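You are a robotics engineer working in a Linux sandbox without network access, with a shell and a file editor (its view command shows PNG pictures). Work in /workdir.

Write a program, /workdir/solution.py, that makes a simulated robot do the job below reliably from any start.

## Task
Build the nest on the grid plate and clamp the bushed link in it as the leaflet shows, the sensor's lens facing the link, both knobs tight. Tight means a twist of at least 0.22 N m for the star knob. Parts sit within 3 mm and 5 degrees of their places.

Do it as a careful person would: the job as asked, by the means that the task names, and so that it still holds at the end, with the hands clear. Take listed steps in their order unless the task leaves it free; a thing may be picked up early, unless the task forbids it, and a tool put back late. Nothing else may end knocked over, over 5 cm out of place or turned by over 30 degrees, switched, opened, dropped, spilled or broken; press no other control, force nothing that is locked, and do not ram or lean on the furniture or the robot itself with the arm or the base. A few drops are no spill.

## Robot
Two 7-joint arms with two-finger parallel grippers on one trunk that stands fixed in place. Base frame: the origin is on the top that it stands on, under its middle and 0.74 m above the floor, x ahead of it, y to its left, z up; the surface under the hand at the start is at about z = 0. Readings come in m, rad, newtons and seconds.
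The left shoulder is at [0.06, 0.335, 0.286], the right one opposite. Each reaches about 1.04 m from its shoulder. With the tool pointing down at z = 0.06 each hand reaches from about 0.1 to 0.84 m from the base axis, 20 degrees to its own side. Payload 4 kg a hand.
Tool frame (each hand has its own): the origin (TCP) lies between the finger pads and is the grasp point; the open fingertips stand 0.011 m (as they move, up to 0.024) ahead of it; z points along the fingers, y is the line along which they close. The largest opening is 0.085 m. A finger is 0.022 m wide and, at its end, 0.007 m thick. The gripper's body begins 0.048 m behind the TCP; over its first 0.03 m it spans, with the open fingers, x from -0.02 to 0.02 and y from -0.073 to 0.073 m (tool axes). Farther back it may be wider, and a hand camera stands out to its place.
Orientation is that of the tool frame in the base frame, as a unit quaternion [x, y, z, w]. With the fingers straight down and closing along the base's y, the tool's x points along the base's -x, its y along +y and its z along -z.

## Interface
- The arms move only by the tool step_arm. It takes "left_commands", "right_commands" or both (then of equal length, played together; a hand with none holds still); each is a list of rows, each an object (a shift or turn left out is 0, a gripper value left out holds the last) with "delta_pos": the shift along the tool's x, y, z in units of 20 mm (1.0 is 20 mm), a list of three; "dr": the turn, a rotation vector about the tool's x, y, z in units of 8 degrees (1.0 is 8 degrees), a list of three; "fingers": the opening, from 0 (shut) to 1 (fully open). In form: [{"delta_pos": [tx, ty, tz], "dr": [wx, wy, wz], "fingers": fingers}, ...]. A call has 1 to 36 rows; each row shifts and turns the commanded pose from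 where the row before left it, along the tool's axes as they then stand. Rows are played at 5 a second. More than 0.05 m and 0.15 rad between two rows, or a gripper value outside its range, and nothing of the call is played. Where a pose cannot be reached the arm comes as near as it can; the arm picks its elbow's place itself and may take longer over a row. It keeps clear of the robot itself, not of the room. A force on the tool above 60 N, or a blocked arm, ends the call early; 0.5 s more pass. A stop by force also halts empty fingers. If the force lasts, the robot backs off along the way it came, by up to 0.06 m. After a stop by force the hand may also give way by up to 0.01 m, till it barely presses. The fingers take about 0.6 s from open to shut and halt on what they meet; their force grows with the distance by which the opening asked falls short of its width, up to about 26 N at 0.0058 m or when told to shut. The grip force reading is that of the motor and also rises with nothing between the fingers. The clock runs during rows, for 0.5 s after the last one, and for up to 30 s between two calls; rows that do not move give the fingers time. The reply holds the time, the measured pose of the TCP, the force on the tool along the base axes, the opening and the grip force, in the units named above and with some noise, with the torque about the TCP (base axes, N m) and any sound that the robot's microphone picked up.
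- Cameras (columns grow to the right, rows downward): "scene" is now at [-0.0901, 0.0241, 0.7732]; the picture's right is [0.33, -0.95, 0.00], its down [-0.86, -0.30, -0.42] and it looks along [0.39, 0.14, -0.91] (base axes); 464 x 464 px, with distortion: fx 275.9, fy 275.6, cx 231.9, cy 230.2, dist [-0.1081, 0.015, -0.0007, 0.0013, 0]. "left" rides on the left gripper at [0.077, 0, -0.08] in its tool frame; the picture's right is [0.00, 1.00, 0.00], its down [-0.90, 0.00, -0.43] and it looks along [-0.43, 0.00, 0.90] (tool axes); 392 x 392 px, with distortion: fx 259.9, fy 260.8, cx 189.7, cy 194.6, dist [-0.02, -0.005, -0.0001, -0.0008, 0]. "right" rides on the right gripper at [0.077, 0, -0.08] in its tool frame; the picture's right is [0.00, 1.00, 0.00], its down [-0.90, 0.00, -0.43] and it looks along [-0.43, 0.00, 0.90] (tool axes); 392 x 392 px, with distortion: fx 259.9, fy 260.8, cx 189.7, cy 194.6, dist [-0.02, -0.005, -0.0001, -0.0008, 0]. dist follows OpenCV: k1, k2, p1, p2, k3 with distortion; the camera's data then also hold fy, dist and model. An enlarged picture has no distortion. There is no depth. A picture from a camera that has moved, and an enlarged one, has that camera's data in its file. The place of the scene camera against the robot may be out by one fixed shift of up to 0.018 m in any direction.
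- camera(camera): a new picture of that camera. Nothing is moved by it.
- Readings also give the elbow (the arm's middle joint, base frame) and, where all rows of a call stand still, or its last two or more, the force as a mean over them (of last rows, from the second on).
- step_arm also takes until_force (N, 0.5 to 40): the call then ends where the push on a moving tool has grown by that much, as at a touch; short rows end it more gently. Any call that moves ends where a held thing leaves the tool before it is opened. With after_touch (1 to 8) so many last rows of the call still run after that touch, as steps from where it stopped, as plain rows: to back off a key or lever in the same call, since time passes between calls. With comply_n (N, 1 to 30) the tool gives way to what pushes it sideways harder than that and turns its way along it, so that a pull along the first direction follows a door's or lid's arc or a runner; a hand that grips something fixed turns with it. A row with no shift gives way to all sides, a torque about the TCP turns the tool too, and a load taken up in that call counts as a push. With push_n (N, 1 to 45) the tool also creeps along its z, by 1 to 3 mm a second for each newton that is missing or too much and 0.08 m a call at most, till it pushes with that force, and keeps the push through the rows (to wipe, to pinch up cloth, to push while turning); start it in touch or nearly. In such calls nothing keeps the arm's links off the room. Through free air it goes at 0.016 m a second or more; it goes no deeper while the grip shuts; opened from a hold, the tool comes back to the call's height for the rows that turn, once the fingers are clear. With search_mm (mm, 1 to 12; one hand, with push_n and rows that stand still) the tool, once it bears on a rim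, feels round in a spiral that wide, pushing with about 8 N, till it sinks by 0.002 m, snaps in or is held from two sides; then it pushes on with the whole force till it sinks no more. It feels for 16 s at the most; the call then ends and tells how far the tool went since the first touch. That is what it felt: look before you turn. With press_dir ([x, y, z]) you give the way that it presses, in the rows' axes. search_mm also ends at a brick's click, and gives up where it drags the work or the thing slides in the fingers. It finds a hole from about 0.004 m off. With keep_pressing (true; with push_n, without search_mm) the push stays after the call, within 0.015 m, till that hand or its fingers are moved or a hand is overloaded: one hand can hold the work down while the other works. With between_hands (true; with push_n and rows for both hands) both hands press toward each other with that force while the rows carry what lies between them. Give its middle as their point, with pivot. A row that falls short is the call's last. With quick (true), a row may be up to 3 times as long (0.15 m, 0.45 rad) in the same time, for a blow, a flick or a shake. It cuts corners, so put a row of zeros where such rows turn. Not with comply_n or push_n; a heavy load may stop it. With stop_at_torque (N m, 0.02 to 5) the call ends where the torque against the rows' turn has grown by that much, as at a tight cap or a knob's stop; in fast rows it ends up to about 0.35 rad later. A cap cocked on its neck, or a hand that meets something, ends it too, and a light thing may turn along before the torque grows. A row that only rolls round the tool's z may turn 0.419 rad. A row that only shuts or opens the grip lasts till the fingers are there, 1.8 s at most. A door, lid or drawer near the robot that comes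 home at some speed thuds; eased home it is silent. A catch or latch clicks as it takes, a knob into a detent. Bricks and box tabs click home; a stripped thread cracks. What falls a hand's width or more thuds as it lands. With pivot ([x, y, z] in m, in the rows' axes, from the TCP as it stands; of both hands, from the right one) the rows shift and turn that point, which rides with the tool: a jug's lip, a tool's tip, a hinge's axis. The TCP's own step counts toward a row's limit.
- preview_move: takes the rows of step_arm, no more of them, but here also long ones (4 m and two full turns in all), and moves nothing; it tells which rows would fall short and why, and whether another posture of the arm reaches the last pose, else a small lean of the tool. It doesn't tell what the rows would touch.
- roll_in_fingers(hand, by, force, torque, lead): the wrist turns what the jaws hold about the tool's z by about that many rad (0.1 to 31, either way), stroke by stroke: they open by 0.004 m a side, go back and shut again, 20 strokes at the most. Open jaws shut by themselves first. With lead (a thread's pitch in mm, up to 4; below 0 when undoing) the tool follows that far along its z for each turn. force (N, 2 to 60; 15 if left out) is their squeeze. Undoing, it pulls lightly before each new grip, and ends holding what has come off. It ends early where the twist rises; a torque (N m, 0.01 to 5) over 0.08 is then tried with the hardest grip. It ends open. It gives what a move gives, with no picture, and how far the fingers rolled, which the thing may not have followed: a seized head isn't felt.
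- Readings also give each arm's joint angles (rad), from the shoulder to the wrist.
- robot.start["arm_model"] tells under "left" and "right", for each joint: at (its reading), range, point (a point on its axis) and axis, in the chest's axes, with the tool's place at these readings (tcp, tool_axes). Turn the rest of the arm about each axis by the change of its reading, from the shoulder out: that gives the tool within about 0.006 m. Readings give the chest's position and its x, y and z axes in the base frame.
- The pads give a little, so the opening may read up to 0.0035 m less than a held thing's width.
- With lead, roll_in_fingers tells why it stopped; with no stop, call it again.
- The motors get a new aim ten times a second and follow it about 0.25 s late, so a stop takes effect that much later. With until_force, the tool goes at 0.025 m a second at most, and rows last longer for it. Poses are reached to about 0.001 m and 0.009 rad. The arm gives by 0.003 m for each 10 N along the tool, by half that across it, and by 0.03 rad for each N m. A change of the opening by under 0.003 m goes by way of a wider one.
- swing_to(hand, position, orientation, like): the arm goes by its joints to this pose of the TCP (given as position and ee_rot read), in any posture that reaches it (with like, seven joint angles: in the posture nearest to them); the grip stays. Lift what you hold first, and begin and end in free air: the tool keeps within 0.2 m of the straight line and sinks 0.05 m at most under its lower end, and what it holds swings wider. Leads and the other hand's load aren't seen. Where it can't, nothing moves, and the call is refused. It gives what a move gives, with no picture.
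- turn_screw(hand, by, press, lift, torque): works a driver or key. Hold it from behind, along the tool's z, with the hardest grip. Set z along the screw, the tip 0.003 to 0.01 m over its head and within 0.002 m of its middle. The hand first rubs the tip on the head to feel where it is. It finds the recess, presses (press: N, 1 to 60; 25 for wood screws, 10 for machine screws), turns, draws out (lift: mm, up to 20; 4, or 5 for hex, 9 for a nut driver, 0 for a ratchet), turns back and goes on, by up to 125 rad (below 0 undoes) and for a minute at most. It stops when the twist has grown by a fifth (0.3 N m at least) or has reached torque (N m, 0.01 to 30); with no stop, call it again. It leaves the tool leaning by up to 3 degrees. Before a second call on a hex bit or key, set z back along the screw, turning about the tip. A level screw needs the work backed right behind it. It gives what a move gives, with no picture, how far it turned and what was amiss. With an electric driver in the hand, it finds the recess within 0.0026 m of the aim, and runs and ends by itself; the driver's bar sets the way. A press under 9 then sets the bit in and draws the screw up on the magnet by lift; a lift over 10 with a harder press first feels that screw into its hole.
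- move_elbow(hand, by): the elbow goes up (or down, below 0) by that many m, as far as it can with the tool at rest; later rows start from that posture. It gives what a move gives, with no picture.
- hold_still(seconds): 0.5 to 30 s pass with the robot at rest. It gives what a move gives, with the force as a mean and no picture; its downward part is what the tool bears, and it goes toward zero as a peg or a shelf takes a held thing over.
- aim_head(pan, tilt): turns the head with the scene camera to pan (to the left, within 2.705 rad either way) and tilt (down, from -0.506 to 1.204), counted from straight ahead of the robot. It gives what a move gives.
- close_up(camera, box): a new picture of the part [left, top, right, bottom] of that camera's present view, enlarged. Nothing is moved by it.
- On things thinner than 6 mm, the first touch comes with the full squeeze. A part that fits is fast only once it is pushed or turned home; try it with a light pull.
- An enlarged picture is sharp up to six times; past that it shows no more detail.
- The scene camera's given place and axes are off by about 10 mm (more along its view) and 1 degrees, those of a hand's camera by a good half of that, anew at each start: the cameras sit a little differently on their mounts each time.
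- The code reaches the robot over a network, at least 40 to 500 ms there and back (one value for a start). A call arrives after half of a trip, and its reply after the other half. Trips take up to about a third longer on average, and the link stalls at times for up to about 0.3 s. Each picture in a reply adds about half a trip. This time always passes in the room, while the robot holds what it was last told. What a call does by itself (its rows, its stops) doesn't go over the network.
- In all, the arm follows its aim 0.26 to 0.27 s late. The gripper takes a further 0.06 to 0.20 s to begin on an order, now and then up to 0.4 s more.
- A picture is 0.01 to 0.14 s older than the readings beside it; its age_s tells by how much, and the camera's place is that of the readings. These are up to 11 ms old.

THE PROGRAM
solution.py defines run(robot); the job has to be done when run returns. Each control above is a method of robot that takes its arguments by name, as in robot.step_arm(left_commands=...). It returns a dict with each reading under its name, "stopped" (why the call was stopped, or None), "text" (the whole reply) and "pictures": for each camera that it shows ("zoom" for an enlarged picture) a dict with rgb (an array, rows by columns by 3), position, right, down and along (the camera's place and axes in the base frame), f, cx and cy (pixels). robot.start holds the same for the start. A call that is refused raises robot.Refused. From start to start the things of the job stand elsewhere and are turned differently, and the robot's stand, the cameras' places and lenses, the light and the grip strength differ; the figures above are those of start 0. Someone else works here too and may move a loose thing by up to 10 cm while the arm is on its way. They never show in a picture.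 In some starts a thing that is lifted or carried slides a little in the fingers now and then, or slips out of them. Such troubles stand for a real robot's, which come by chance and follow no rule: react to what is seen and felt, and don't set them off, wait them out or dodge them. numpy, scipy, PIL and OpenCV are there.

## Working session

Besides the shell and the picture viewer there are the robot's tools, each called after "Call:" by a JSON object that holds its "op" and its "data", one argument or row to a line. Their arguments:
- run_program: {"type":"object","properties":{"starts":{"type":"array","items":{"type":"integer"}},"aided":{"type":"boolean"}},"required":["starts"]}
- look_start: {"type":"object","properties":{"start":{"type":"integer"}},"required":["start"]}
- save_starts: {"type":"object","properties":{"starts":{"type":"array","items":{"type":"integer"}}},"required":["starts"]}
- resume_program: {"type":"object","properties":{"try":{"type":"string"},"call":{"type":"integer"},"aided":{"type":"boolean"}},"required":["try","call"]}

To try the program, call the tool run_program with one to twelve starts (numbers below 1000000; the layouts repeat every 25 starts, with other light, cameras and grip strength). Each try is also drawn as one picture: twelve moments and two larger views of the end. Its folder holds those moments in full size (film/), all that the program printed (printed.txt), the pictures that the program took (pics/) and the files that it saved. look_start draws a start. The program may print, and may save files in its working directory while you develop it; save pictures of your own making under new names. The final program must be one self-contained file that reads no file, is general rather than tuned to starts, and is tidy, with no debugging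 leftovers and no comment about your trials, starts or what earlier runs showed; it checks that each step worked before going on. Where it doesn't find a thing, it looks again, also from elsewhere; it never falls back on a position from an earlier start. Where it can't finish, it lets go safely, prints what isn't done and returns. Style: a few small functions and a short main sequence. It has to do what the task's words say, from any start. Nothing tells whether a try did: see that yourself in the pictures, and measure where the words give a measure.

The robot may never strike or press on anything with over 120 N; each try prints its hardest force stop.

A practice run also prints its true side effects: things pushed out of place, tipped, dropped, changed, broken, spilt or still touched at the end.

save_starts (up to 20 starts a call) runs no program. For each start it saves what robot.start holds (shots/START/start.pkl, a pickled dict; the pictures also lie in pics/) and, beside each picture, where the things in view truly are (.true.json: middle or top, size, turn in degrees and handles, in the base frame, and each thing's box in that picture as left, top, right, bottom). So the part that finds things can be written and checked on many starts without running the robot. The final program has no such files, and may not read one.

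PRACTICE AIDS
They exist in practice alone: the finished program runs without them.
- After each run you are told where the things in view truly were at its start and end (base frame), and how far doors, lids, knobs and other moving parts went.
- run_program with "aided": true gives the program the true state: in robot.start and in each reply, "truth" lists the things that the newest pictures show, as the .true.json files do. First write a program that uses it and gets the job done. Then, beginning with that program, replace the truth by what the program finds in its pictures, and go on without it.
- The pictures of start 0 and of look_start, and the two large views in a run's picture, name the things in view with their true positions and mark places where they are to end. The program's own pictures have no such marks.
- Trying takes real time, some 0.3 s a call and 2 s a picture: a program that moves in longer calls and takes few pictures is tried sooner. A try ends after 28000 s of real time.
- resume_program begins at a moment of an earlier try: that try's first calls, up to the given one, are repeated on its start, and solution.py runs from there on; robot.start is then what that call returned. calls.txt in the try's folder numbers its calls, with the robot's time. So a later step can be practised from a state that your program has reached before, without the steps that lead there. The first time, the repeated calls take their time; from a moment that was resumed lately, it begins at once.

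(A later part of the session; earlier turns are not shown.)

Call:
{"op": "run_program", "data": {
  "starts": [86,87,88,89,90,91]
}}

```text
start 86: the program ran to its end; ended at 1165 s after 465 calls; force stops 0; side effects: none; picture: runs/038_start86/film.png
truly, at the start (base frame, m): rest pad middle [0.156, 0.322, 0.019], turned 68.0 degrees; rest pad middle [0.158, 0.194, 0.019], turned 46.0 degrees; locating pin middle [0.435, 0.625, 0.03], turned 141.0 degrees; locating pin middle [0.52, 0.544, 0.03], turned -136.0 degrees; heel post middle [0.207, 0.366, 0.027], turned 35.0 degrees; heel post middle [0.186, 0.241, 0.027], turned -84.0 degrees; alloy link middle [0.184, -0.113, 0.017], turned -75.0 degrees; orange bush middle [0.501, 0.643, 0.018], turned 161.0 degrees; clamp strap middle [0.369, -0.309, 0.006], turned 49.0 degrees; thick washer middle [0.446, 0.532, 0.011], turned -78.0 degrees; clamp strap middle [0.305, -0.049, 0.006], turned -173.0 degrees; thick washer middle [0.458, 0.473, 0.011], turned -78.0 degrees; star knob middle [0.475, 0.046, 0.011], turned -63.0 degrees; star knob middle [0.354, -0.171, 0.011], turned 52.0 degrees; washer stand middle [0.452, 0.502, 0.006], turned -78.0 degrees; blue parts board middle [0.325, 0.495, 0.011], turned -90.0 degrees
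truly, at the end (base frame, m): rest pad middle [0.305, 0.15, 0.037], turned -130.0 degrees; part sensor middle [0.355, 0.3, 0.048], turned -90.0 degrees; heel post middle [0.405, 0.251, 0.045], turned 35.0 degrees; heel post middle [0.405, 0.15, 0.045], turned -98.0 degrees; alloy link middle [0.284, 0.2, 0.073], turned -90.0 degrees; orange bush middle [0.305, 0.2, 0.081], turned 116.0 degrees; clamp strap middle [0.355, 0.149, 0.078], turned 90.0 degrees; thick washer middle [0.355, 0.15, 0.087], turned -158.0 degrees; clamp strap middle [0.355, 0.249, 0.078], turned -90.0 degrees; star knob middle [0.355, 0.25, 0.101], turned -82.0 degrees; star knob middle [0.355, 0.15, 0.101], turned 51.0 degrees; figure seven punch middle [0.309, -0.77, 0.03], turned -90.0 degrees; blue parts board middle [0.325, 0.495, 0.011], turned -90.0 degrees; figure one punch middle [0.361, -0.77, 0.03], turned -90.0 degrees; figure two punch middle [0.361, -0.81, 0.03], turned -90.0 degrees; type block middle [0.335, -0.85, 0.01], turned -90.0 degrees
A pad is in its place.
A pad is in its place.
A pad is in its place.
A pin is in its place.
A pin is in its place.
A post is in its place.
A post is in its place.
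A sensor is in its place.
A link is in its place.
A bush is in its place.
A strap is in its place.
A strap is in its place.
A washer is in its place.
A washer is in its place.
The knob bears a twist of 0.59 N m.
A knob is in its place.
The knob bears a twist of 0.61 N m.
A knob is in its place.
The nest is built and both knobs are tight.

start 87: the program ran to its end; ended at 1324 s after 553 calls; force stops 0; side effects: none; picture: runs/038_start87/film.png
truly, at the start (base frame, m): rest pad middle [0.509, 0.537, 0.019], turned 93.0 degrees; rest pad middle [0.405, 0.352, 0.019], turned 120.0 degrees; rest pad middle [0.603, 0.533, 0.019], turned 167.0 degrees; part sensor middle [0.422, 0.299, 0.03], turned 111.0 degrees; locating pin middle [0.426, 0.431, 0.03], turned -121.0 degrees; locating pin middle [0.433, 0.521, 0.03], turned -162.0 degrees; heel post middle [0.236, 0.752, 0.027], turned 169.0 degrees; alloy link middle [0.18, -0.076, 0.017], turned -71.0 degrees; orange bush middle [0.367, 0.723, 0.018], turned 80.0 degrees; clamp strap middle [0.311, -0.021, 0.006], turned 3.0 degrees; thick washer middle [0.431, 0.638, 0.011], turned -73.0 degrees; clamp strap middle [0.304, -0.209, 0.006], turned -169.0 degrees; thick washer middle [0.448, 0.581, 0.011], turned -73.0 degrees; star knob middle [0.403, 0.029, 0.011], turned -64.0 degrees; star knob middle [0.447, -0.127, 0.011], turned 49.0 degrees; washer stand middle [0.439, 0.61, 0.006], turned -73.0 degrees
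truly, at the end (base frame, m): part sensor middle [0.305, 0.35, 0.048], turned -90.0 degrees; heel post middle [0.355, 0.2, 0.045], turned -88.0 degrees; heel post middle [0.354, 0.3, 0.045], turned 19.0 degrees; alloy link middle [0.234, 0.249, 0.073], turned -90.0 degrees; orange bush middle [0.254, 0.249, 0.081], turned 65.0 degrees; clamp strap middle [0.306, 0.301, 0.078], turned 90.0 degrees; clamp strap middle [0.305, 0.2, 0.078], turned -90.0 degrees; thick washer middle [0.305, 0.2, 0.087], turned -159.0 degrees; star knob middle [0.305, 0.3, 0.101], turned 11.0 degrees; star knob middle [0.305, 0.2, 0.101], turned 44.0 degrees; figure seven punch middle [0.259, -0.72, 0.03], turned -90.0 degrees; blue parts board middle [0.275, 0.545, 0.011], turned -90.0 degrees; figure one punch middle [0.311, -0.72, 0.03], turned -90.0 degrees; type block middle [0.285, -0.8, 0.01], turned -90.0 degrees; washer stand middle [0.439, 0.61, 0.006], turned -73.0 degrees
A pad is in its place.
A pad is in its place.
A pad is in its place.
A pin is in its place.
A pin is in its place.
A post is in its place.
A post is in its place.
A sensor is in its place.
A link is in its place.
Another go at the bush: the bush sits askew
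A bush is in its place.
A strap is in its place.
A strap is in its place.
A washer is in its place.
A washer is in its place.
The knob bears a twist of 0.58 N m.
A knob is in its place.
The knob bears a twist of 0.60 N m.
A knob is in its place.
The nest is built and both knobs are tight.

start 88: the program ran to its end; ended at 1306 s after 595 calls; force stops 0; side effects: none; picture: runs/038_start88/film.png
truly, at the start (base frame, m): rest pad middle [0.588, 0.527, 0.019], turned -39.0 degrees; rest pad middle [0.617, 0.463, 0.019], turned -131.0 degrees; rest pad middle [0.443, 0.213, 0.019], turned 101.0 degrees; part sensor middle [0.423, 0.154, 0.03], turned 177.0 degrees; locating pin middle [0.481, 0.258, 0.03], turned -143.0 degrees; locating pin middle [0.423, 0.282, 0.03], turned -8.0 degrees; heel post middle [0.303, 0.48, 0.027], turned 149.0 degrees; heel post middle [0.348, 0.532, 0.027], turned -52.0 degrees; alloy link middle [-0.116, 0.105, 0.017], turned 37.0 degrees; orange bush middle [0.271, 0.41, 0.018], turned 40.0 degrees; clamp strap middle [0.097, -0.037, 0.006], turned -34.0 degrees; thick washer middle [0.641, 0.325, 0.011], turned -163.0 degrees; clamp strap middle [0.171, -0.134, 0.006], turned 31.0 degrees; thick washer middle [0.584, 0.308, 0.011], turned -163.0 degrees; star knob middle [-0.021, -0.108, 0.011], turned -48.0 degrees; star knob middle [0.251, -0.197, 0.011], turned -35.0 degrees
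truly, at the end (base frame, m): part sensor middle [0.322, 0.244, 0.048], turned -135.0 degrees; heel post middle [0.322, 0.173, 0.045], turned 158.0 degrees; alloy link middle [0.202, 0.222, 0.073], turned -135.0 degrees; orange bush middle [0.216, 0.208, 0.081], turned -4.0 degrees; clamp strap middle [0.215, 0.138, 0.078], turned 45.0 degrees; thick washer middle [0.216, 0.138, 0.087], turned 137.0 degrees; clamp strap middle [0.287, 0.208, 0.078], turned 44.0 degrees; star knob middle [0.216, 0.138, 0.101], turned -114.0 degrees; star knob middle [0.286, 0.209, 0.101], turned -64.0 degrees; blue parts board middle [0.438, 0.403, 0.011], turned -135.0 degrees
A pad is in its place.
A pad is in its place.
A pad is in its place.
A pin is in its place.
Another go at the pin: the pin slipped out of the fingers
Trying another viewpoint: the right arm was held up: stopped (right hand): the held thing left the tool; the commanded pose is now the measured one
A pin is in its place.
A post is in its place.
A post is in its place.
A sensor is in its place.
A link is in its place.
A bush is in its place.
A strap is in its place.
The strap is no longer where it was.
Another go at the strap: the strap is not where it was
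A strap is in its place.
A washer is in its place.
A washer is in its place.
The knob bears a twist of 0.58 N m.
A knob is in its place.
The knob bears a twist of 0.61 N m.
A knob is in its place.
The nest is built and both knobs are tight.

start 89: the program ran to its end; ended at 1410 s after 620 calls; force stops 0; side effects: none; picture: runs/038_start89/film.png
truly, at the start (base frame, m): rest pad middle [0.469, 0.283, 0.019], turned 28.0 degrees; rest pad middle [0.35, 0.666, 0.019], turned 168.0 degrees; rest pad middle [0.511, 0.598, 0.019], turned -51.0 degrees; part sensor middle [0.425, 0.379, 0.03], turned 16.0 degrees; locating pin middle [0.145, 0.34, 0.03], turned 160.0 degrees; locating pin middle [0.273, 0.648, 0.03], turned -94.0 degrees; heel post middle [0.651, 0.509, 0.027], turned 166.0 degrees; alloy link middle [0.218, -0.061, 0.017], turned 96.0 degrees; orange bush middle [0.182, 0.143, 0.018], turned -68.0 degrees; clamp strap middle [0.39, -0.037, 0.006], turned -154.0 degrees; thick washer middle [0.423, 0.545, 0.011], turned -86.0 degrees; clamp strap middle [0.561, -0.067, 0.006], turned -42.0 degrees; thick washer middle [0.427, 0.485, 0.011], turned -86.0 degrees; star knob middle [0.335, -0.216, 0.011], turned 61.0 degrees; star knob middle [0.418, -0.199, 0.011], turned -164.0 degrees; leaflet middle [0.615, 0.219, 0.133], turned -89.0 degrees
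truly, at the end (base frame, m): part sensor middle [0.355, 0.3, 0.048], turned -88.0 degrees; locating pin middle [0.305, 0.3, 0.048], turned 160.0 degrees; heel post middle [0.405, 0.15, 0.045], turned 128.0 degrees; heel post middle [0.405, 0.25, 0.045], turned 76.0 degrees; alloy link middle [0.285, 0.2, 0.073], turned -90.0 degrees; orange bush middle [0.306, 0.2, 0.082], turned -98.0 degrees; clamp strap middle [0.354, 0.249, 0.078], turned -89.0 degrees; thick washer middle [0.355, 0.15, 0.087], turned -104.0 degrees; clamp strap middle [0.356, 0.15, 0.078], turned 90.0 degrees; thick washer middle [0.355, 0.25, 0.087], turned -85.0 degrees; star knob middle [0.33, 0.263, 0.049], turned 88.0 degrees; star knob middle [0.418, -0.199, 0.011], turned -164.0 degrees; blue parts board middle [0.325, 0.495, 0.011], turned -90.0 degrees; washer stand middle [0.425, 0.515, 0.006], turned -86.0 degrees
A pad is in its place.
A pad is in its place.
A pad is in its place.
Another go at the pin: the pin slipped out of the fingers
Trying another viewpoint: the left arm was held up: stopped (left hand): the held thing left the tool; the commanded pose is now the measured one
A pin is in its place.
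Another go at the pin: the pin needs another grip
A pin is in its place.
Another go at the post: the post slipped out of the fingers
A post is in its place.
A post is in its place.
A sensor is in its place.
A link is in its place.
A bush is in its place.
A strap is in its place.
A strap is in its place.
A washer is in its place.
A washer is in its place.
Another go at the knob: the knob is not in its seat
Another go at the knob: no way to take a knob was found
Another go at the knob: no way to take a knob was found
Another go at the knob: no way to take a knob was found
Another go at the knob: no way to take a knob was found
Another go at the knob: no way to take a knob was found
Another go at the knob: no way to take a knob was found
Another go at the knob: no way to take a knob was found
Another go at the knob: no way to take a knob was found
Another go at the knob: no way to take a knob was found
Another go at the knob: no way to take a knob was found
Another go at the knob: no way to take a knob was found
Another go at the knob: no way to take a knob was found
Another go at the knob: no way to take a knob was found
Another go at the knob: no way to take a knob was found
Another go at the knob: no way to take a knob was found
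Stopping: no knob could be brought to its seat.
Not in place: knob, knob.

start 90: the program ran to its end; ended at 1267 s after 499 calls; force stops 0; side effects: none; picture: runs/038_start90/film.png
truly, at the start (base frame, m): rest pad middle [0.155, 0.311, 0.019], turned -19.0 degrees; rest pad middle [0.246, 0.319, 0.014], turned 8.0 degrees; rest pad middle [0.422, 0.243, 0.019], turned 134.0 degrees; part sensor middle [0.478, 0.401, 0.03], turned -2.0 degrees; locating pin middle [0.451, 0.324, 0.03], turned 177.0 degrees; locating pin middle [0.004, 0.399, 0.03], turned -12.0 degrees; heel post middle [0.388, 0.57, 0.027], turned -172.0 degrees; heel post middle [0.42, 0.169, 0.027], turned -121.0 degrees; alloy link middle [0.342, -0.335, 0.017], turned 14.0 degrees; orange bush middle [0.3, 0.602, 0.018], turned 93.0 degrees; clamp strap middle [0.292, -0.177, 0.006], turned 25.0 degrees; thick washer middle [0.369, 0.501, 0.011], turned -83.0 degrees; clamp strap middle [0.091, -0.185, 0.006], turned 59.0 degrees; thick washer middle [0.377, 0.442, 0.011], turned -83.0 degrees; star knob middle [0.12, 0.155, 0.011], turned 134.0 degrees; star knob middle [0.425, -0.16, 0.011], turned -128.0 degrees
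truly, at the end (base frame, m): part sensor middle [0.305, 0.25, 0.048], turned -90.0 degrees; locating pin middle [0.255, 0.05, 0.048], turned 57.0 degrees; alloy link middle [0.235, 0.149, 0.073], turned -90.0 degrees; orange bush middle [0.255, 0.15, 0.081], turned 48.0 degrees; clamp strap middle [0.304, 0.2, 0.078], turned 90.0 degrees; clamp strap middle [0.305, 0.1, 0.078], turned 90.0 degrees; thick washer middle [0.304, 0.1, 0.087], turned -83.0 degrees; star knob middle [0.305, 0.1, 0.101], turned 17.0 degrees; star knob middle [0.305, 0.2, 0.101], turned -141.0 degrees; blue parts board middle [0.275, 0.445, 0.011], turned -90.0 degrees; washer stand middle [0.373, 0.471, 0.006], turned -83.0 degrees
A pad is in its place.
A pad is in its place.
A pad is in its place.
A pin is in its place.
A pin is in its place.
A post is in its place.
A post is in its place.
A sensor is in its place.
A link is in its place.
A bush is in its place.
A strap is in its place.
A strap is in its place.
A washer is in its place.
A washer is in its place.
The knob bears a twist of 0.60 N m.
A knob is in its place.
The knob bears a twist of 0.58 N m.
A knob is in its place.
The nest is built and both knobs are tight.

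start 91: the program ran to its end; ended at 1411 s after 626 calls; force stops 0; side effects: none; picture: runs/038_start91/film.png
truly, at the start (base frame, m): rest pad middle [0.434, 0.336, 0.019], turned 137.0 degrees; rest pad middle [0.152, 0.289, 0.019], turned -130.0 degrees; part sensor middle [0.085, 0.227, 0.03], turned 147.0 degrees; locating pin middle [0.53, 0.663, 0.03], turned 122.0 degrees; heel post middle [0.408, 0.457, 0.027], turned 55.0 degrees; heel post middle [0.215, 0.707, 0.027], turned 97.0 degrees; alloy link middle [0.172, -0.088, 0.017], turned -110.0 degrees; orange bush middle [0.595, 0.569, 0.018], turned 76.0 degrees; clamp strap middle [0.311, -0.04, 0.006], turned -25.0 degrees; thick washer middle [0.405, 0.608, 0.011], turned -113.0 degrees; clamp strap middle [0.5, -0.023, 0.006], turned -112.0 degrees; thick washer middle [0.381, 0.553, 0.011], turned -113.0 degrees; star knob middle [0.428, -0.21, 0.011], turned 94.0 degrees; star knob middle [0.533, -0.146, 0.011], turned 134.0 degrees; washer stand middle [0.393, 0.58, 0.006], turned -113.0 degrees; leaflet middle [0.575, 0.289, 0.133], turned -90.0 degrees
truly, at the end (base frame, m): part sensor middle [0.305, 0.35, 0.048], turned -91.0 degrees; alloy link middle [0.235, 0.25, 0.073], turned -90.0 degrees; orange bush middle [0.254, 0.25, 0.081], turned -39.0 degrees; clamp strap middle [0.304, 0.2, 0.078], turned -90.0 degrees; clamp strap middle [0.305, 0.301, 0.078], turned -89.0 degrees; thick washer middle [0.305, 0.201, 0.087], turned -146.0 degrees; star knob middle [0.305, 0.3, 0.101], turned -7.0 degrees; star knob middle [0.305, 0.2, 0.101], turned 177.0 degrees; figure seven punch middle [0.259, -0.72, 0.03], turned -90.0 degrees; blue parts board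 middle [0.275, 0.545, 0.011], turned -90.0 degrees; figure one punch middle [0.311, -0.72, 0.03], turned -90.0 degrees; type block middle [0.285, -0.8, 0.01], turned -90.0 degrees; washer stand middle [0.393, 0.58, 0.006], turned -113.0 degrees
A pad is in its place.
A pad is in its place.
A pad is in its place.
A pin is in its place.
A pin is in its place.
A post is in its place.
A post is in its place.
A sensor is in its place.
A link is in its place.
The bush is no longer where it was.
Another go at the bush: the bush is not where it was
A bush is in its place.
A strap is in its place.
A strap is in its place.
A washer is in its place.
A washer is in its place.
The knob bears a twist of 0.51 N m.
A knob is in its place.
The knob bears a twist of 0.49 N m.
A knob is in its place.
The nest is built and both knobs are tight.
```

View /workdir/runs/038_start89/film.png

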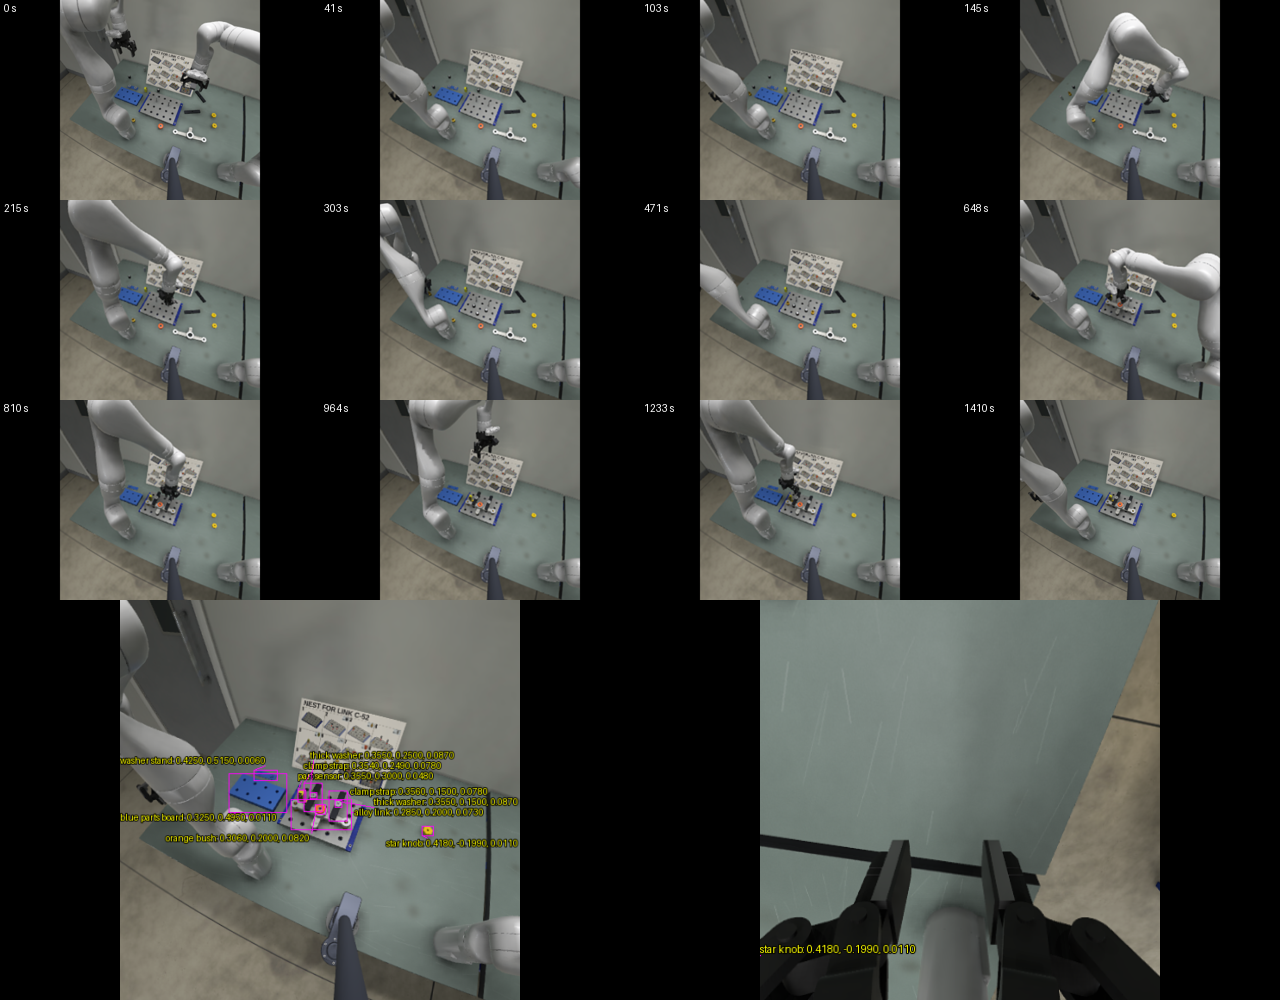

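```bash
cd /workdir && ls runs/038_start89 && ls runs/038_start89/pics | wc -l && tail -n 150 runs/038_start89/calls.txt | cut -c1-220
```

```text
calls.txt
film
film.png
pics
printed.txt
solution.py
456
470 891.0 s swing_to
471 892.3 s step_arm
472 892.5 s close_up
473 899.0 s swing_to
474 899.1 s close_up
475 906.5 s swing_to
476 906.7 s camera
477 910.1 s swing_to
478 913.2 s swing_to
479 913.3 s close_up
480 913.6 s close_up
481 913.9 s close_up
482 914.1 s close_up
483 914.3 s close_up
484 914.6 s close_up
485 914.9 s close_up
486 915.1 s close_up
487 917.9 s swing_to
488 918.1 s camera
489 921.6 s swing_to
490 925.0 s swing_to
491 925.2 s camera
492 927.9 s swing_to
493 929.8 s swing_to
494 931.3 s swing_to
495 937.6 s swing_to
496 944.3 s swing_to
497 944.5 s camera
498 945.1 s close_up
499 947.1 s close_up
500 954.0 s swing_to
501 957.7 s swing_to
502 961.4 s swing_to
503 964.5 s swing_to
504 967.7 s swing_to
505 967.8 s camera
506 971.1 s swing_to
507 974.1 s swing_to
508 978.2 s swing_to
509 982.4 s swing_to
510 982.5 s camera
511 985.0 s swing_to
512 987.2 s swing_to
513 987.4 s camera
514 989.9 s close_up
515 993.7 s swing_to
516 997.2 s swing_to
517 997.4 s camera
518 1000.9 s swing_to
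519 1003.5 s swing_to
520 1007.7 s swing_to
521 1011.0 s swing_to
522 1011.2 s camera
523 1015.2 s swing_to
524 1019.0 s swing_to
525 1019.2 s close_up
526 1028.2 s swing_to
527 1028.4 s close_up
528 1035.8 s swing_to
529 1036.0 s close_up
530 1039.1 s swing_to
531 1039.3 s close_up
532 1041.2 s swing_to
533 1041.4 s close_up
534 1061.2 s swing_to
535 1061.4 s close_up
536 1063.6 s swing_to
537 1063.7 s close_up
538 1065.5 s swing_to
539 1065.7 s close_up
540 1086.4 s swing_to
541 1086.6 s close_up
542 1088.7 s swing_to
543 1088.9 s close_up
544 1090.6 s swing_to
545 1090.8 s close_up
546 1110.9 s swing_to
547 1111.0 s close_up
548 1113.2 s swing_to
549 1113.3 s close_up
550 1115.1 s swing_to
551 1115.2 s close_up
552 1134.7 s swing_to
553 1134.9 s close_up
554 1137.0 s swing_to
555 1137.2 s close_up
556 1138.9 s swing_to
557 1139.1 s close_up
558 1157.3 s swing_to
559 1157.5 s close_up
560 1159.6 s swing_to
561 1159.8 s close_up
562 1161.6 s swing_to
563 1161.7 s close_up
564 1182.9 s swing_to
565 1183.1 s close_up
566 1185.3 s swing_to
567 1185.6 s close_up
568 1187.3 s swing_to
569 1187.5 s close_up
570 1207.8 s swing_to
571 1207.9 s close_up
572 1210.1 s swing_to
573 1210.3 s close_up
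574 1212.1 s swing_to
575 1212.3 s close_up
576 1233.0 s swing_to
577 1233.2 s close_up
578 1235.4 s swing_to
579 1235.5 s close_up
580 1237.3 s swing_to
581 1237.5 s close_up
582 1257.5 s swing_to
583 1257.7 s close_up
584 1259.8 s swing_to
585 1260.0 s close_up
586 1261.7 s swing_to
587 1261.9 s close_up
588 1282.4 s swing_to
589 1282.5 s close_up
590 1284.7 s swing_to
591 1284.8 s close_up
592 1286.6 s swing_to
593 1286.7 s close_up
594 1306.2 s swing_to
595 1306.4 s close_up
596 1308.5 s swing_to
597 1308.7 s close_up
598 1310.4 s swing_to
599 1310.6 s close_up
600 1332.1 s swing_to
601 1332.3 s close_up
602 1334.4 s swing_to
603 1334.6 s close_up
604 1336.4 s swing_to
605 1336.5 s close_up
606 1356.5 s swing_to
607 1356.7 s close_up
608 1358.8 s swing_to
609 1359.0 s close_up
610 1360.8 s swing_to
611 1360.9 s close_up
612 1381.1 s swing_to
613 1381.2 s close_up
614 1383.4 s swing_to
615 1383.5 s close_up
616 1385.3 s swing_to
617 1385.4 s close_up
618 1406.8 s swing_to
619 1409.8 s swing_to
```

```bash
cd /workdir && cat src/80_steps.py
```

```text
# ---------------------------------------------------------------- taking a part

def sight(cell, arm, part):
    """Checks from above that the part is still there, and where exactly."""
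    study(cell, arm, arm.look())
    if part in cell.parts:
        share, seen = refit(cell, part, [close_up(arm, part)], 3 * MM if part.upright else MM)
        if share > FAINT:
            part.pose = seen.pose if KINDS[part.kind].period == 360 else nearest_twin(part.kind, seen.pose, part.pose)
            return
        cell.lose(part)
    raise Trouble(f"the {part.kind} is not where it was")


def take(cell, plan):
    """Grips the part."""
    _, part, arm, hold, _ = plan
    arm.other.park()
    if abs(arm.opening - hold.opening) > 1.5 * MM:
        arm.set_fingers(hold.opening)
    arm.travel(shift(z=HOVER) @ part.pose @ hold.pose)
    sight(cell, arm, part)
    goal = part.pose @ hold.pose
    if arm.off(shift(z=HOVER) @ goal) > 0.02 or np.isinf(hand_costs(cell, part, hold, goal[None], np.inf)[0]):
        raise Trouble(f"the {part.kind} needs another grip")
    arm.glide(shift(z=0.03) @ goal, 0.01)
    touched = arm.glide(goal, 5 * MM, until_force=5)
    if arm.off(goal) < (3 if touched else 7) * MM:
        arm.set_fingers(0)
    if not 0.5 * hold.width < arm.opening < min(hold.width + 3 * MM, hold.opening - MM):
        arm.failures.append(goal)
        cell.lose(part)
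        arm.withdraw(hold.opening)
        raise Trouble(f"the fingers did not close on the {part.kind}")
    # The jaws centre and square the part; the other errors of the tool's pose stay in the grip.
    errors = twist_of(inverse(arm.pose) @ goal) * (1, 0, 1, 0, 1, part.kind == "link")
    arm.load, arm.hold, arm.grip = part, hold, nudge(errors) @ inverse(hold.pose)


def pinched(arm, grip):
    """Whether the part, held so, is about as wide between the pads as they stand apart."""
    x, y, z = place(grip, arm.load.shape.skin).T
    spans = [y[(np.abs(x) < 11 * MM + margin) & (z < tip_ahead(arm.opening) + margin)] for margin in (-3 * MM, 3 * MM)]
    least, most = (np.ptp(span) if len(span) else 0 for span in spans)
    return least - 6 * MM < arm.opening < most + 3 * MM


def feel_grip(arm):
    """If the opening no longer fits the grip, takes the part to have slid down to where it does."""
    down = -arm.pose[2, :3] * (1, 0, 1)
    if not pinched(arm, arm.grip):
        grips = [shift(*drop * down) @ arm.grip for drop in np.arange(0, 0.06, 2 * MM)]
        if grips := [grip for grip in grips if pinched(arm, grip)]:
            arm.correct_grip(grips[len(grips) // 2])


def grip_guesses(arm, view):
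    """Poses that the held part may have slid or rolled into, the likeliest first."""
    kind, middle = arm.load.kind, place(arm.grip, arm.load.shape.middle)
    lines = {tuple(line[:3, :3].round(3).ravel()): line[:3, :3] for line, *_ in GRIPS[kind]}
    attitudes = [arm.grip[:3, :3]] + [(line @ DOWN[:3, :3]).T for line in lines.values()]
    poses = []
    for attitude in attitudes:
        for tilt in range(0, 360, 6):
            pose = turn("y", tilt)
            pose[:3, :3] = pose[:3, :3] @ attitude
            pose = shift(*middle) @ pose @ shift(*-arm.load.shape.middle)
            pose[1, 3] *= attitude is attitudes[0]      # the jaws centre what they square
            poses.append(view.tool @ pose)
    slides = lattice(0.016, 2 * MM)[:, (0, 2, 1)] @ view.tool[:3, :3].T
    found = scan(arm.load.shape, poses, [view], slides, 2 * MM, KINDS[kind].tint)
    return [pose for _, pose in found if pinched(arm, inverse(view.tool) @ pose)][:8]


def see_grip(arm):
    """Looks at the held part and corrects the grip if it has shifted. Returns whether it had."""
    part, before = arm.load, arm.grip
    feel_grip(arm)
    view = arm.look(place(arm.pose @ arm.grip, part.shape.middle), part.shape.radius + 0.02)
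    expected = view.tool @ arm.grip
    spreads = np.array([4 * MM, MM, 4 * MM, 0.02, 0.15, {"link": 0.08, "knob": 0.3}.get(part.kind, 0.02)])
    merit = lambda pair: pair[1]

    def fit_from(start, spreads=spreads, reaches=COARSE):
        pose, share = fit(part.shape, start, [view], spreads, reaches, view.tool)
        return pose, share * pinched(arm, inverse(view.tool) @ pose)

    pose, share = fit_from(expected, spreads * (0.1, 0.5, 0.1, 0.5, 0.1, 1), FINE)
    pose, share = max((pose, share + 0.05), fit_from(expected), key=merit)
    if share < SURE:
        pose, share = max([(pose, share + 0.08), *map(fit_from, grip_guesses(arm, view))], key=merit)
    if share < LIKELY:
        raise Trouble(f"the {part.kind} does not show well in the fingers")
    pose = nearest_twin(part.kind, pose, expected)
    points = part.shape.edges[:, :3] * (1 if KINDS[part.kind].period >= 180 else UP)
    moves = np.linalg.norm(view.project(place(pose, points)) - view.project(place(expected, points)), axis=1)
    if moves.max() / view.scale(pose[:3, 3]) > 1.5 * MM:
        arm.correct_grip(inverse(view.tool) @ pose)
    return arm.grip is not before


# ---------------------------------------------------------------- putting it down

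def bring(arm, goals):
    """Carries the held part to just above its best goal. Returns that goal and whether it is the seat."""
    part = arm.load
    for _ in range(3):
        cost, index = best_goal(arm, part, arm.hold, goals, goals.costs.max() + 50)
        if np.isinf(cost):
            break
        target, seating = goals.poses[index], index < goals.seats
        arm.travel(shift(z=ENTRY[part.kind] * seating + 0.025) @ target @ inverse(arm.grip))
        if not seating or not see_grip(arm):
            return target, seating
    raise Trouble(f"the {part.kind} cannot be put down as it is held")


def let_go(arm):
    part, arm.load = arm.load, None
    part.pose = arm.pose @ arm.grip
    arm.withdraw(arm.hold.opening)
    return part


def set_down(cell, arm, target):
    """Lowers the held part until it stands on something, and leaves it there."""
    goal = target @ inverse(arm.grip)
    arm.glide(shift(z=-0.025) @ goal, 4 * MM, until_force=3)
    part = let_go(arm)
    cell.stopovers.append(part.middle)
    part.upright = lean(target) < 3 and abs(part.pose[2, 3]) < 3 * MM
    if part.upright:
        part.pose = shift(*part.pose[:2, 3]) @ turn("z", heading(part.pose))
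    else:
        cell.lose(part)
        inspect(cell, part)


def press_home(arm, target):
    """Lowers the held part into its seat, feeling for the way in. Lifts it off again if that fails."""
    entry, depth = ENTRY[arm.load.kind], THREAD * (arm.load.kind == "knob")
    height = lambda: (arm.pose @ arm.grip)[2, 3] - target[2, 3]
    goal = target @ inverse(arm.grip)
    arm.glide(shift(z=entry + 4 * MM) @ goal, 0.01)
    arm.glide(shift(z=-1.5 * MM) @ goal, 2 * MM, until_force=6)
    for feeling in ({}, {"search_mm": 3}, {"search_mm": 3}):
        if height() > depth + 1.5 * MM:
            arm.play([], rests=3, push_n=9, press_dir=(-arm.pose[2, :3]).tolist(), **feeling)
    if height() > depth + (1.5 if depth else 4.5) * MM:     # a smaller gap may be a slide in the fingers
        arm.failures.append(goal)
        arm.glide(shift(z=entry + 0.025 - height()) @ arm.aim, 5 * MM)
        return False
    centred = shift(z=height() + 0.3 * MM) @ goal
    if not depth and arm.off(centred) > 1.2 * MM:
        arm.glide(centred, MM, until_force=9)
    return True


def nip_up(arm):
    """Turns the snug knob on in small steps until it is hand-tight. Returns the lasting twist that it bore."""
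    if arm.joints[6] * arm.linkage.axes[6] @ arm.linkage.tool[:3, 2] > 0:
        arm.glide(arm.aim @ turn("z", -110))        # leaves the wrist room for the stroke
    arm.set_fingers(0)
    twists, borne = [], 0.0
    while borne < HAND_TIGHT and len(twists) < 50 and not arm.play([arm.aim @ turn("z", 2)]):
        twists.append(-arm.reading("torque") @ arm.pose[:3, 2])
        borne = max(borne, sum(twists[-5:]) / 5)
    note(f"The knob bears a twist of {borne:.2f} N m.")
    return borne


def tighten(arm, target):
    """Spins the held knob down its stud, nips it up and lets go. Returns whether it is tight."""
    knob, arm.load = arm.load, None
    for _ in range(8):
        stopped = arm.command("roll_in_fingers", by=20, force=20, torque=SNUG, lead=THREAD_PITCH)
        knob.pose = target @ shift(z=(arm.pose @ arm.grip)[2, 3] - target[2, 3])
        snug = "torque asked" in str(stopped)
        if snug or apart(knob.pose, target) > ENTRY["knob"] or knob.pose[2, 3] < target[2, 3] - 3 * MM:
            break
    tight = snug and nip_up(arm) > 1.3 * TIGHT
    arm.withdraw(arm.hold.opening)
    return tight


def misfit(cell, part, seat, views):
    """What the views show to be wrong with a part in its seat; None if nothing is."""
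    part.pose, part.upright, period = seat, False, KINDS[part.kind].period
    middle, reading = part.middle, refit(cell, part, views, 2 * MM)
    if reading.share < SURE and period >= 180:
        spins = [seat @ turn("z", yaw) for yaw in range(-90, 90, 2)]
        part.pose = scan(part.shape, spins, views, np.zeros((1, 3)), 2 * MM, KINDS[part.kind].tint)[0][1]
        reading = max(reading, refit(cell, part, views, 2 * MM), key=lambda reading: reading.share)
    share, seen = reading
    yaw = (heading(inverse(seat) @ seen.pose) + period / 2) % period - period / 2 if period >= 180 else 0
    play = (3.5 if part.kind == "knob" else 2.3) * MM
    askew = np.linalg.norm(seen.middle - middle) > play or lean(seen.pose) > 4 or abs(yaw) > 3.5
    part.pose = seen.pose if askew else seat
    return "is not in its seat" if share < FAINT else "sits askew" if askew else None


def check_seat(cell, part, seat, view):
    """What is wrong with a part in its seat, if a second look from two sides bears it out."""
    fault = misfit(cell, part, seat, [view])
    if fault and (views := two_views(cell, part.middle, part.shape.radius + 0.015)):
        fault = misfit(cell, part, seat, views)
    if fault == "is not in its seat":
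        cell.lose(part)
    return fault


def settle(cell, arm, target):
    """Leaves the held part in its seat and looks whether it sits well there."""
    part = arm.load
    tight = tighten(arm, target) if part.kind == "knob" else let_go(arm)
    fault = check_seat(cell, part, target, close_up(arm, Thing(part.kind, target)))
    if fault or not tight:
        raise Trouble(f"the {part.kind} {fault or 'is not tight'}")
    part.placed = True


def review(cell):
    """Before clamping, looks whether the parts that can turn in their seats still point the right way."""
    for part in cell.of_kind("sensor") + cell.of_kind("strap"):
        stack = [part] + lying_on(cell, part)
        arm = all(other.kind != "knob" for other in stack) and vantage(cell, part.middle, 0.2)
        if arm and (fault := check_seat(cell, part, part.pose, close_up(arm, part))):
            for other in stack:
                other.placed = False
            raise Trouble(f"the {part.kind} {fault}")


def deliver(cell, arm, goals):
    """Brings the gripped part into its seat, or to a stopover from where it can be taken better."""
    part = arm.load
    if part.kind == "knob" and goals.seats and apart(part.pose, goals.poses[0]) < THREAD - MM:
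        return settle(cell, arm, goals.poses[0])        # it is on its thread already
    arm.glide(shift(z=HOVER) @ part.pose @ arm.hold.pose, 0.01)
    for _ in range(3):
        see_grip(arm)
        target, seating = bring(arm, goals)
        if not seating:
            return set_down(cell, arm, target)
        if press_home(arm, target):
            return settle(cell, arm, target)
    raise Trouble(f"the {part.kind} would not go home")


def unload(cell, arm):
    """Frees a hand of its part: on an open spot if it gets there, else straight down."""
    for drop in (0, 3 * MM, 8 * MM, 16 * MM):
        arm.load.pose = arm.pose @ arm.grip
        goals = goals_for(cell, arm.load, None, 0)
        try:
            return set_down(cell, arm, bring(arm, goals._replace(poses=shift(z=drop) @ goals.poses))[0])
        except Trouble as trouble:
            note(f"While freeing the {arm.side} hand: {trouble}")
            if arm.load is None:
                return None
    return set_down(cell, arm, shift(z=-arm.pose[2, 3]) @ arm.pose @ arm.grip)


def locate(cell, kind):
    """Looks for whatever got lost. Returns whether a loose part of the kind is known."""
    for _ in range(2):
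        if cell.trails or all(part.placed for part in cell.of_kind(kind)):
            search(cell)
    return not all(part.placed for part in cell.of_kind(kind))


def open_seats(cell):
    """The seats that are still to be filled, in their order."""
    return [(kind, pose) for kind, pose in SEATS
            if not any(part.placed and apart(part.pose, cell.plate.pose @ pose) < MM for part in cell.of_kind(kind))]


def install(cell, kind, pose):
    """Fills one seat, whatever regrips and searches that takes, unless an earlier one falls open."""
    for attempt in range(16):
        try:
            for arm in cell.arms:
                if arm.load is not None:
                    unload(cell, arm)
            if open_seats(cell)[0][1] is not pose:
                return
            if not locate(cell, kind):
                break
            if kind == "knob":
                review(cell)
            plan = next_plan(cell, kind, cell.plate.pose @ pose, attempt)
            take(cell, plan)
            deliver(cell, plan.arm, plan.goals)
            if plan.part.placed:
                note(f"A {kind} is in its place.")
                return
        except Trouble as trouble:
            note(f"Another go at the {kind}: {trouble}")
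    raise Trouble(f"no {kind} could be brought to its seat")


def stand_down(cell):
    """Empties the hands and takes them clear of the work."""
    for arm in cell.arms:
        try:
            if arm.load is not None:
                unload(cell, arm)
            arm.park()
        except Trouble as trouble:
            note(f"While standing down: {trouble}")
```

```bash
cd /workdir && sed -n 425,475p runs/038_start89/calls.txt | tr '\n' ';' ; echo; ls runs/038_start89/pics | grep png | tail -n 110 | tr '\n' ' '; ls runs/038_start89/film; ls dev; cat dev/rec.py; cat mont.py; cat showlog.py
```

```text
425 796.5 s swing_to;426 798.7 s swing_to;427 800.9 s swing_to;428 801.1 s close_up;429 802.9 s step_arm;430 806.2 s step_arm;431 807.3 s step_arm;432 809.6 s step_arm;433 809.8 s close_up;434 811.9 s swing_to;435 813.2 s step_arm;436 813.4 s close_up;437 815.5 s swing_to;438 815.7 s close_up;439 817.4 s swing_to;440 817.6 s close_up;441 819.1 s step_arm;442 821.3 s swing_to;443 823.5 s swing_to;444 824.7 s swing_to;445 824.9 s camera;446 825.2 s close_up;447 825.7 s close_up;448 827.4 s step_arm;449 829.8 s step_arm;450 831.5 s step_arm;451 833.5 s step_arm;452 833.7 s close_up;453 835.1 s swing_to;454 837.4 s swing_to;455 839.6 s swing_to;456 839.8 s close_up;457 841.6 s step_arm;458 843.3 s step_arm;459 868.2 s roll_in_fingers;460 870.4 s roll_in_fingers;461 872.5 s roll_in_fingers;462 874.8 s roll_in_fingers;463 877.0 s roll_in_fingers;464 879.2 s roll_in_fingers;465 881.5 s roll_in_fingers;466 883.7 s roll_in_fingers;467 885.0 s step_arm;468 887.3 s step_arm;469 887.4 s close_up;470 891.0 s swing_to;471 892.3 s step_arm;472 892.5 s close_up;473 899.0 s swing_to;474 899.1 s close_up;475 906.5 s swing_to;
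341_zoom.png 346_zoom.png 352_left.png 353_zoom.png 359_zoom.png 363_zoom.png 368_zoom.png 378_right.png 379_zoom.png 384_zoom.png 387_zoom.png 393_zoom.png 397_right.png 398_zoom.png 403_zoom.png 406_zoom.png 415_zoom.png 426_left.png 427_zoom.png 433_zoom.png 437_zoom.png 443_zoom.png 447_left.png 448_zoom.png 454_zoom.png 457_zoom.png 463_zoom.png 466_left.png 467_zoom.png 472_zoom.png 476_zoom.png 482_zoom.png 485_zoom.png 487_zoom.png 489_zoom.png 494_left.png 495_zoom.png 496_zoom.png 501_zoom.png 505_zoom.png 519_zoom.png 522_zoom.png 524_zoom.png 526_left.png 529_zoom.png 530_zoom.png 531_zoom.png 532_zoom.png 534_zoom.png 535_zoom.png 536_zoom.png 537_zoom.png 539_left.png 542_left.png 549_left.png 550_zoom.png 551_zoom.png 558_left.png 563_left.png 566_left.png 567_zoom.png 570_left.png 575_left.png 579_zoom.png 581_zoom.png 583_zoom.png 585_zoom.png 587_zoom.png 589_zoom.png 591_zoom.png 593_zoom.png 596_zoom.png 598_zoom.png 600_zoom.png 602_zoom.png 604_zoom.png 606_zoom.png 608_zoom.png 610_zoom.png 612_zoom.png 615_zoom.png 617_zoom.png 619_zoom.png 621_zoom.png 623_zoom.png 625_zoom.png 627_zoom.png 629_zoom.png 631_zoom.png 634_zoom.png 636_zoom.png 638_zoom.png 640_zoom.png 642_zoom.png 644_zoom.png 646_zoom.png 648_zoom.png 650_zoom.png 653_zoom.png 655_zoom.png 657_zoom.png 659_zoom.png 661_zoom.png 663_zoom.png 665_zoom.png 667_zoom.png 669_zoom.png 672_zoom.png 674_zoom.png 676_zoom.png 00_0s.png
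01_41s.png
02_103s.png
03_145s.png
04_215s.png
05_303s.png
06_471s.png
07_648s.png
08_810s.png
09_964s.png
10_1233s.png
11_1410s.png
c1.py
ed.py
k1.py
k2.py
load.py
lv.py
lw.py
m10.py
m11.py
m2.py
m3.py
m4.py
m5.py
m6.py
m7.py
m8.py
m9.py
meas.py
miss.py
rec.py
res.py
st1.py
t1.py
t10.py
t11.py
t12.py
t13.py
t14.py
t15.py
t16.py
t17.py
t18.py
t19.py
t2.py
t20.py
t21.py
t22.py
t23.py
t24.py
t25.py
t26.py
t27.py
t28.py
t3.py
t4.py
t5.py
t6.py
t7.py
t8.py
t9.py
truth.py
x1.py
x10.py
x11.py
x12.py
x13.py
x2.py
x3.py
x4.py
x5.py
x6.py
x7.py
x8.py
x9.py
x_lib.py

# ---- dev only
import pickle as _pk, time as _tm
np.set_printoptions(suppress=True,linewidth=200,precision=3)
LOG=[]; TRUTH={}
def _keep(cam,v,cell):
    v.cam=cam
    LOG.append(dict(cam=cam,tag=TAG[0],pic=LASTPIC[0],given=v.given.copy(),pose=v.pose.copy(),tool=getattr(v,'tool',None),t=cell.readings['t'],
        rd={k:x for k,x in cell.readings.items() if k not in('pictures','arm_model','text')},
        things=[(t.kind,t.pose.copy(),t.placed,t.upright) for t in cell.obstacles()],white=v.white,
        grips={a.side:(a.load.kind,a.grip.copy()) for a in cell.arms if a.load is not None}))
    return v
TAG=['']; LASTPIC=[None]
_pic=Cell.picture
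def _p(self,*a,**k):
    LASTPIC[0]=_pic(self,*a,**k); return LASTPIC[0]
Cell.picture=_p
_al=Arm.look
Arm.look=lambda self,*a,**k:_keep(self.side,_al(self,*a,**k),self.cell)
_cl=Cell.look
Cell.look=lambda self,*a,**k:_keep('scene',_cl(self,*a,**k),self)
_tr=Arm.travel
def _travel(self,goal,joints=None,*a,**k):
    t=self.cell.readings['t']; _tr(self,goal,joints,*a,**k)
    dbg('  travel',self.side,goal[:3,3],'off %.1f'%(self.off(goal)*1000),'dt %.1f'%(self.cell.readings['t']-t),'' if joints is None else 'dq %.2f'%np.abs(joints-self.reading('joint angles')).max())
Arm.travel=_travel
DBG=open('debug.txt','w'); T0=_tm.time(); CELL=[None]
def dbg(*a): print('%5.0f %5.0f %3d'%(_tm.time()-T0,CELL[0].readings['t'] if CELL[0] else 0,len(LOG)),*a,file=DBG,flush=True)
_ci=Cell.__init__
def _init(self,robot): _ci(self,robot); CELL[0]=self
Cell.__init__=_init
def note(text):
    dbg('NOTE',text)
    if not text.startswith('A '): print('%.0f'%CELL[0].readings['t'],text[:150])
def brief(x):
    if isinstance(x,Plan): return 'plan %s %s cost %.1f hold %.1f slant %.0f w%.0f open %.0f'%(brief(x.part),x.arm.side,x.cost,x.hold.cost,180-lean(x.part.pose@x.hold.pose),x.hold.width*1000,x.hold.opening*1000)
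    if isinstance(x,Thing): return '%s%s l%.0f h%.0f'%(x.kind,np.round(x.middle*1000,1),lean(x.pose),heading(x.pose))
    if isinstance(x,Reading): return '%.2f %s'%(x.share,brief(x.thing))
    if type(x).__name__=='Goals': return ''
    if isinstance(x,(list,tuple)) and type(x).__name__!='Plan': return '['+', '.join(map(brief,x))+']'
    if isinstance(x,Arm): return x.side
    if isinstance(x,(str,bool,np.bool_,int,type(None))): return str(x)
    if isinstance(x,float): return '%.4g'%x
    if type(x).__name__=='Plan': return 'plan %s %s cost %.1f hold %.1f slant %.0f w%.0f open %.0f'%(brief(x.part),x.arm.side,x.cost,x.hold.cost,180-lean(x.part.pose@x.hold.pose),x.hold.width*1000,x.hold.opening*1000)
    return ''
def traced(name,enter=True):
    f=globals()[name]
    def g(*a,**k):
        old=TAG[0]
        if enter: TAG[0]=name; dbg('>',name,*[brief(x) for x in a])
        try: r=f(*a,**k)
        finally: TAG[0]=old
        if r is not None: dbg('<',name,brief(r))
        return r
    globals()[name]=g
def save(cell,**k):
    _pk.dump(dict(log=LOG,mounts={a.side:a.mount for a in cell.arms},scene=cell.mount,plate=cell.plate.pose,start=cell.robot.start,final=[(t.kind,t.pose,t.placed,t.upright) for t in cell.obstacles()],**k),open('log.pkl','wb'))
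import sys, cv2, numpy as np
def mont(files, out, cols=2, scale=1.0):
    ims=[cv2.imread(f) if isinstance(f,str) else f for f in files]
    ims=[cv2.resize(i,None,fx=scale,fy=scale,interpolation=cv2.INTER_CUBIC if scale>1 else cv2.INTER_AREA) for i in ims]
    h=max(i.shape[0] for i in ims); w=max(i.shape[1] for i in ims)
    rows=(len(ims)+cols-1)//cols
    M=np.zeros((rows*h,cols*w,3),np.uint8)
    for k,i in enumerate(ims):
        M[k//cols*h:k//cols*h+i.shape[0],k%cols*w:k%cols*w+i.shape[1]]=i
    cv2.imwrite(out,M)
if __name__=="__main__":
    mont(sys.argv[4:],sys.argv[1],int(sys.argv[2]),float(sys.argv[3]))
import pickle,sys,cv2
from mont import mont
def show(path,out,sel,cols=4,scale=1):
    log=pickle.load(open(path,'rb')); ims=[]
    for i,(c,t,s,p) in enumerate(log):
        if sel(i,t):
            im=p['rgb'][...,::-1].copy(); cv2.putText(im,f'{i} {t}',(3,14),0,0.5,(0,255,255),1); ims.append(im)
    mont(ims,out,cols,scale)
```

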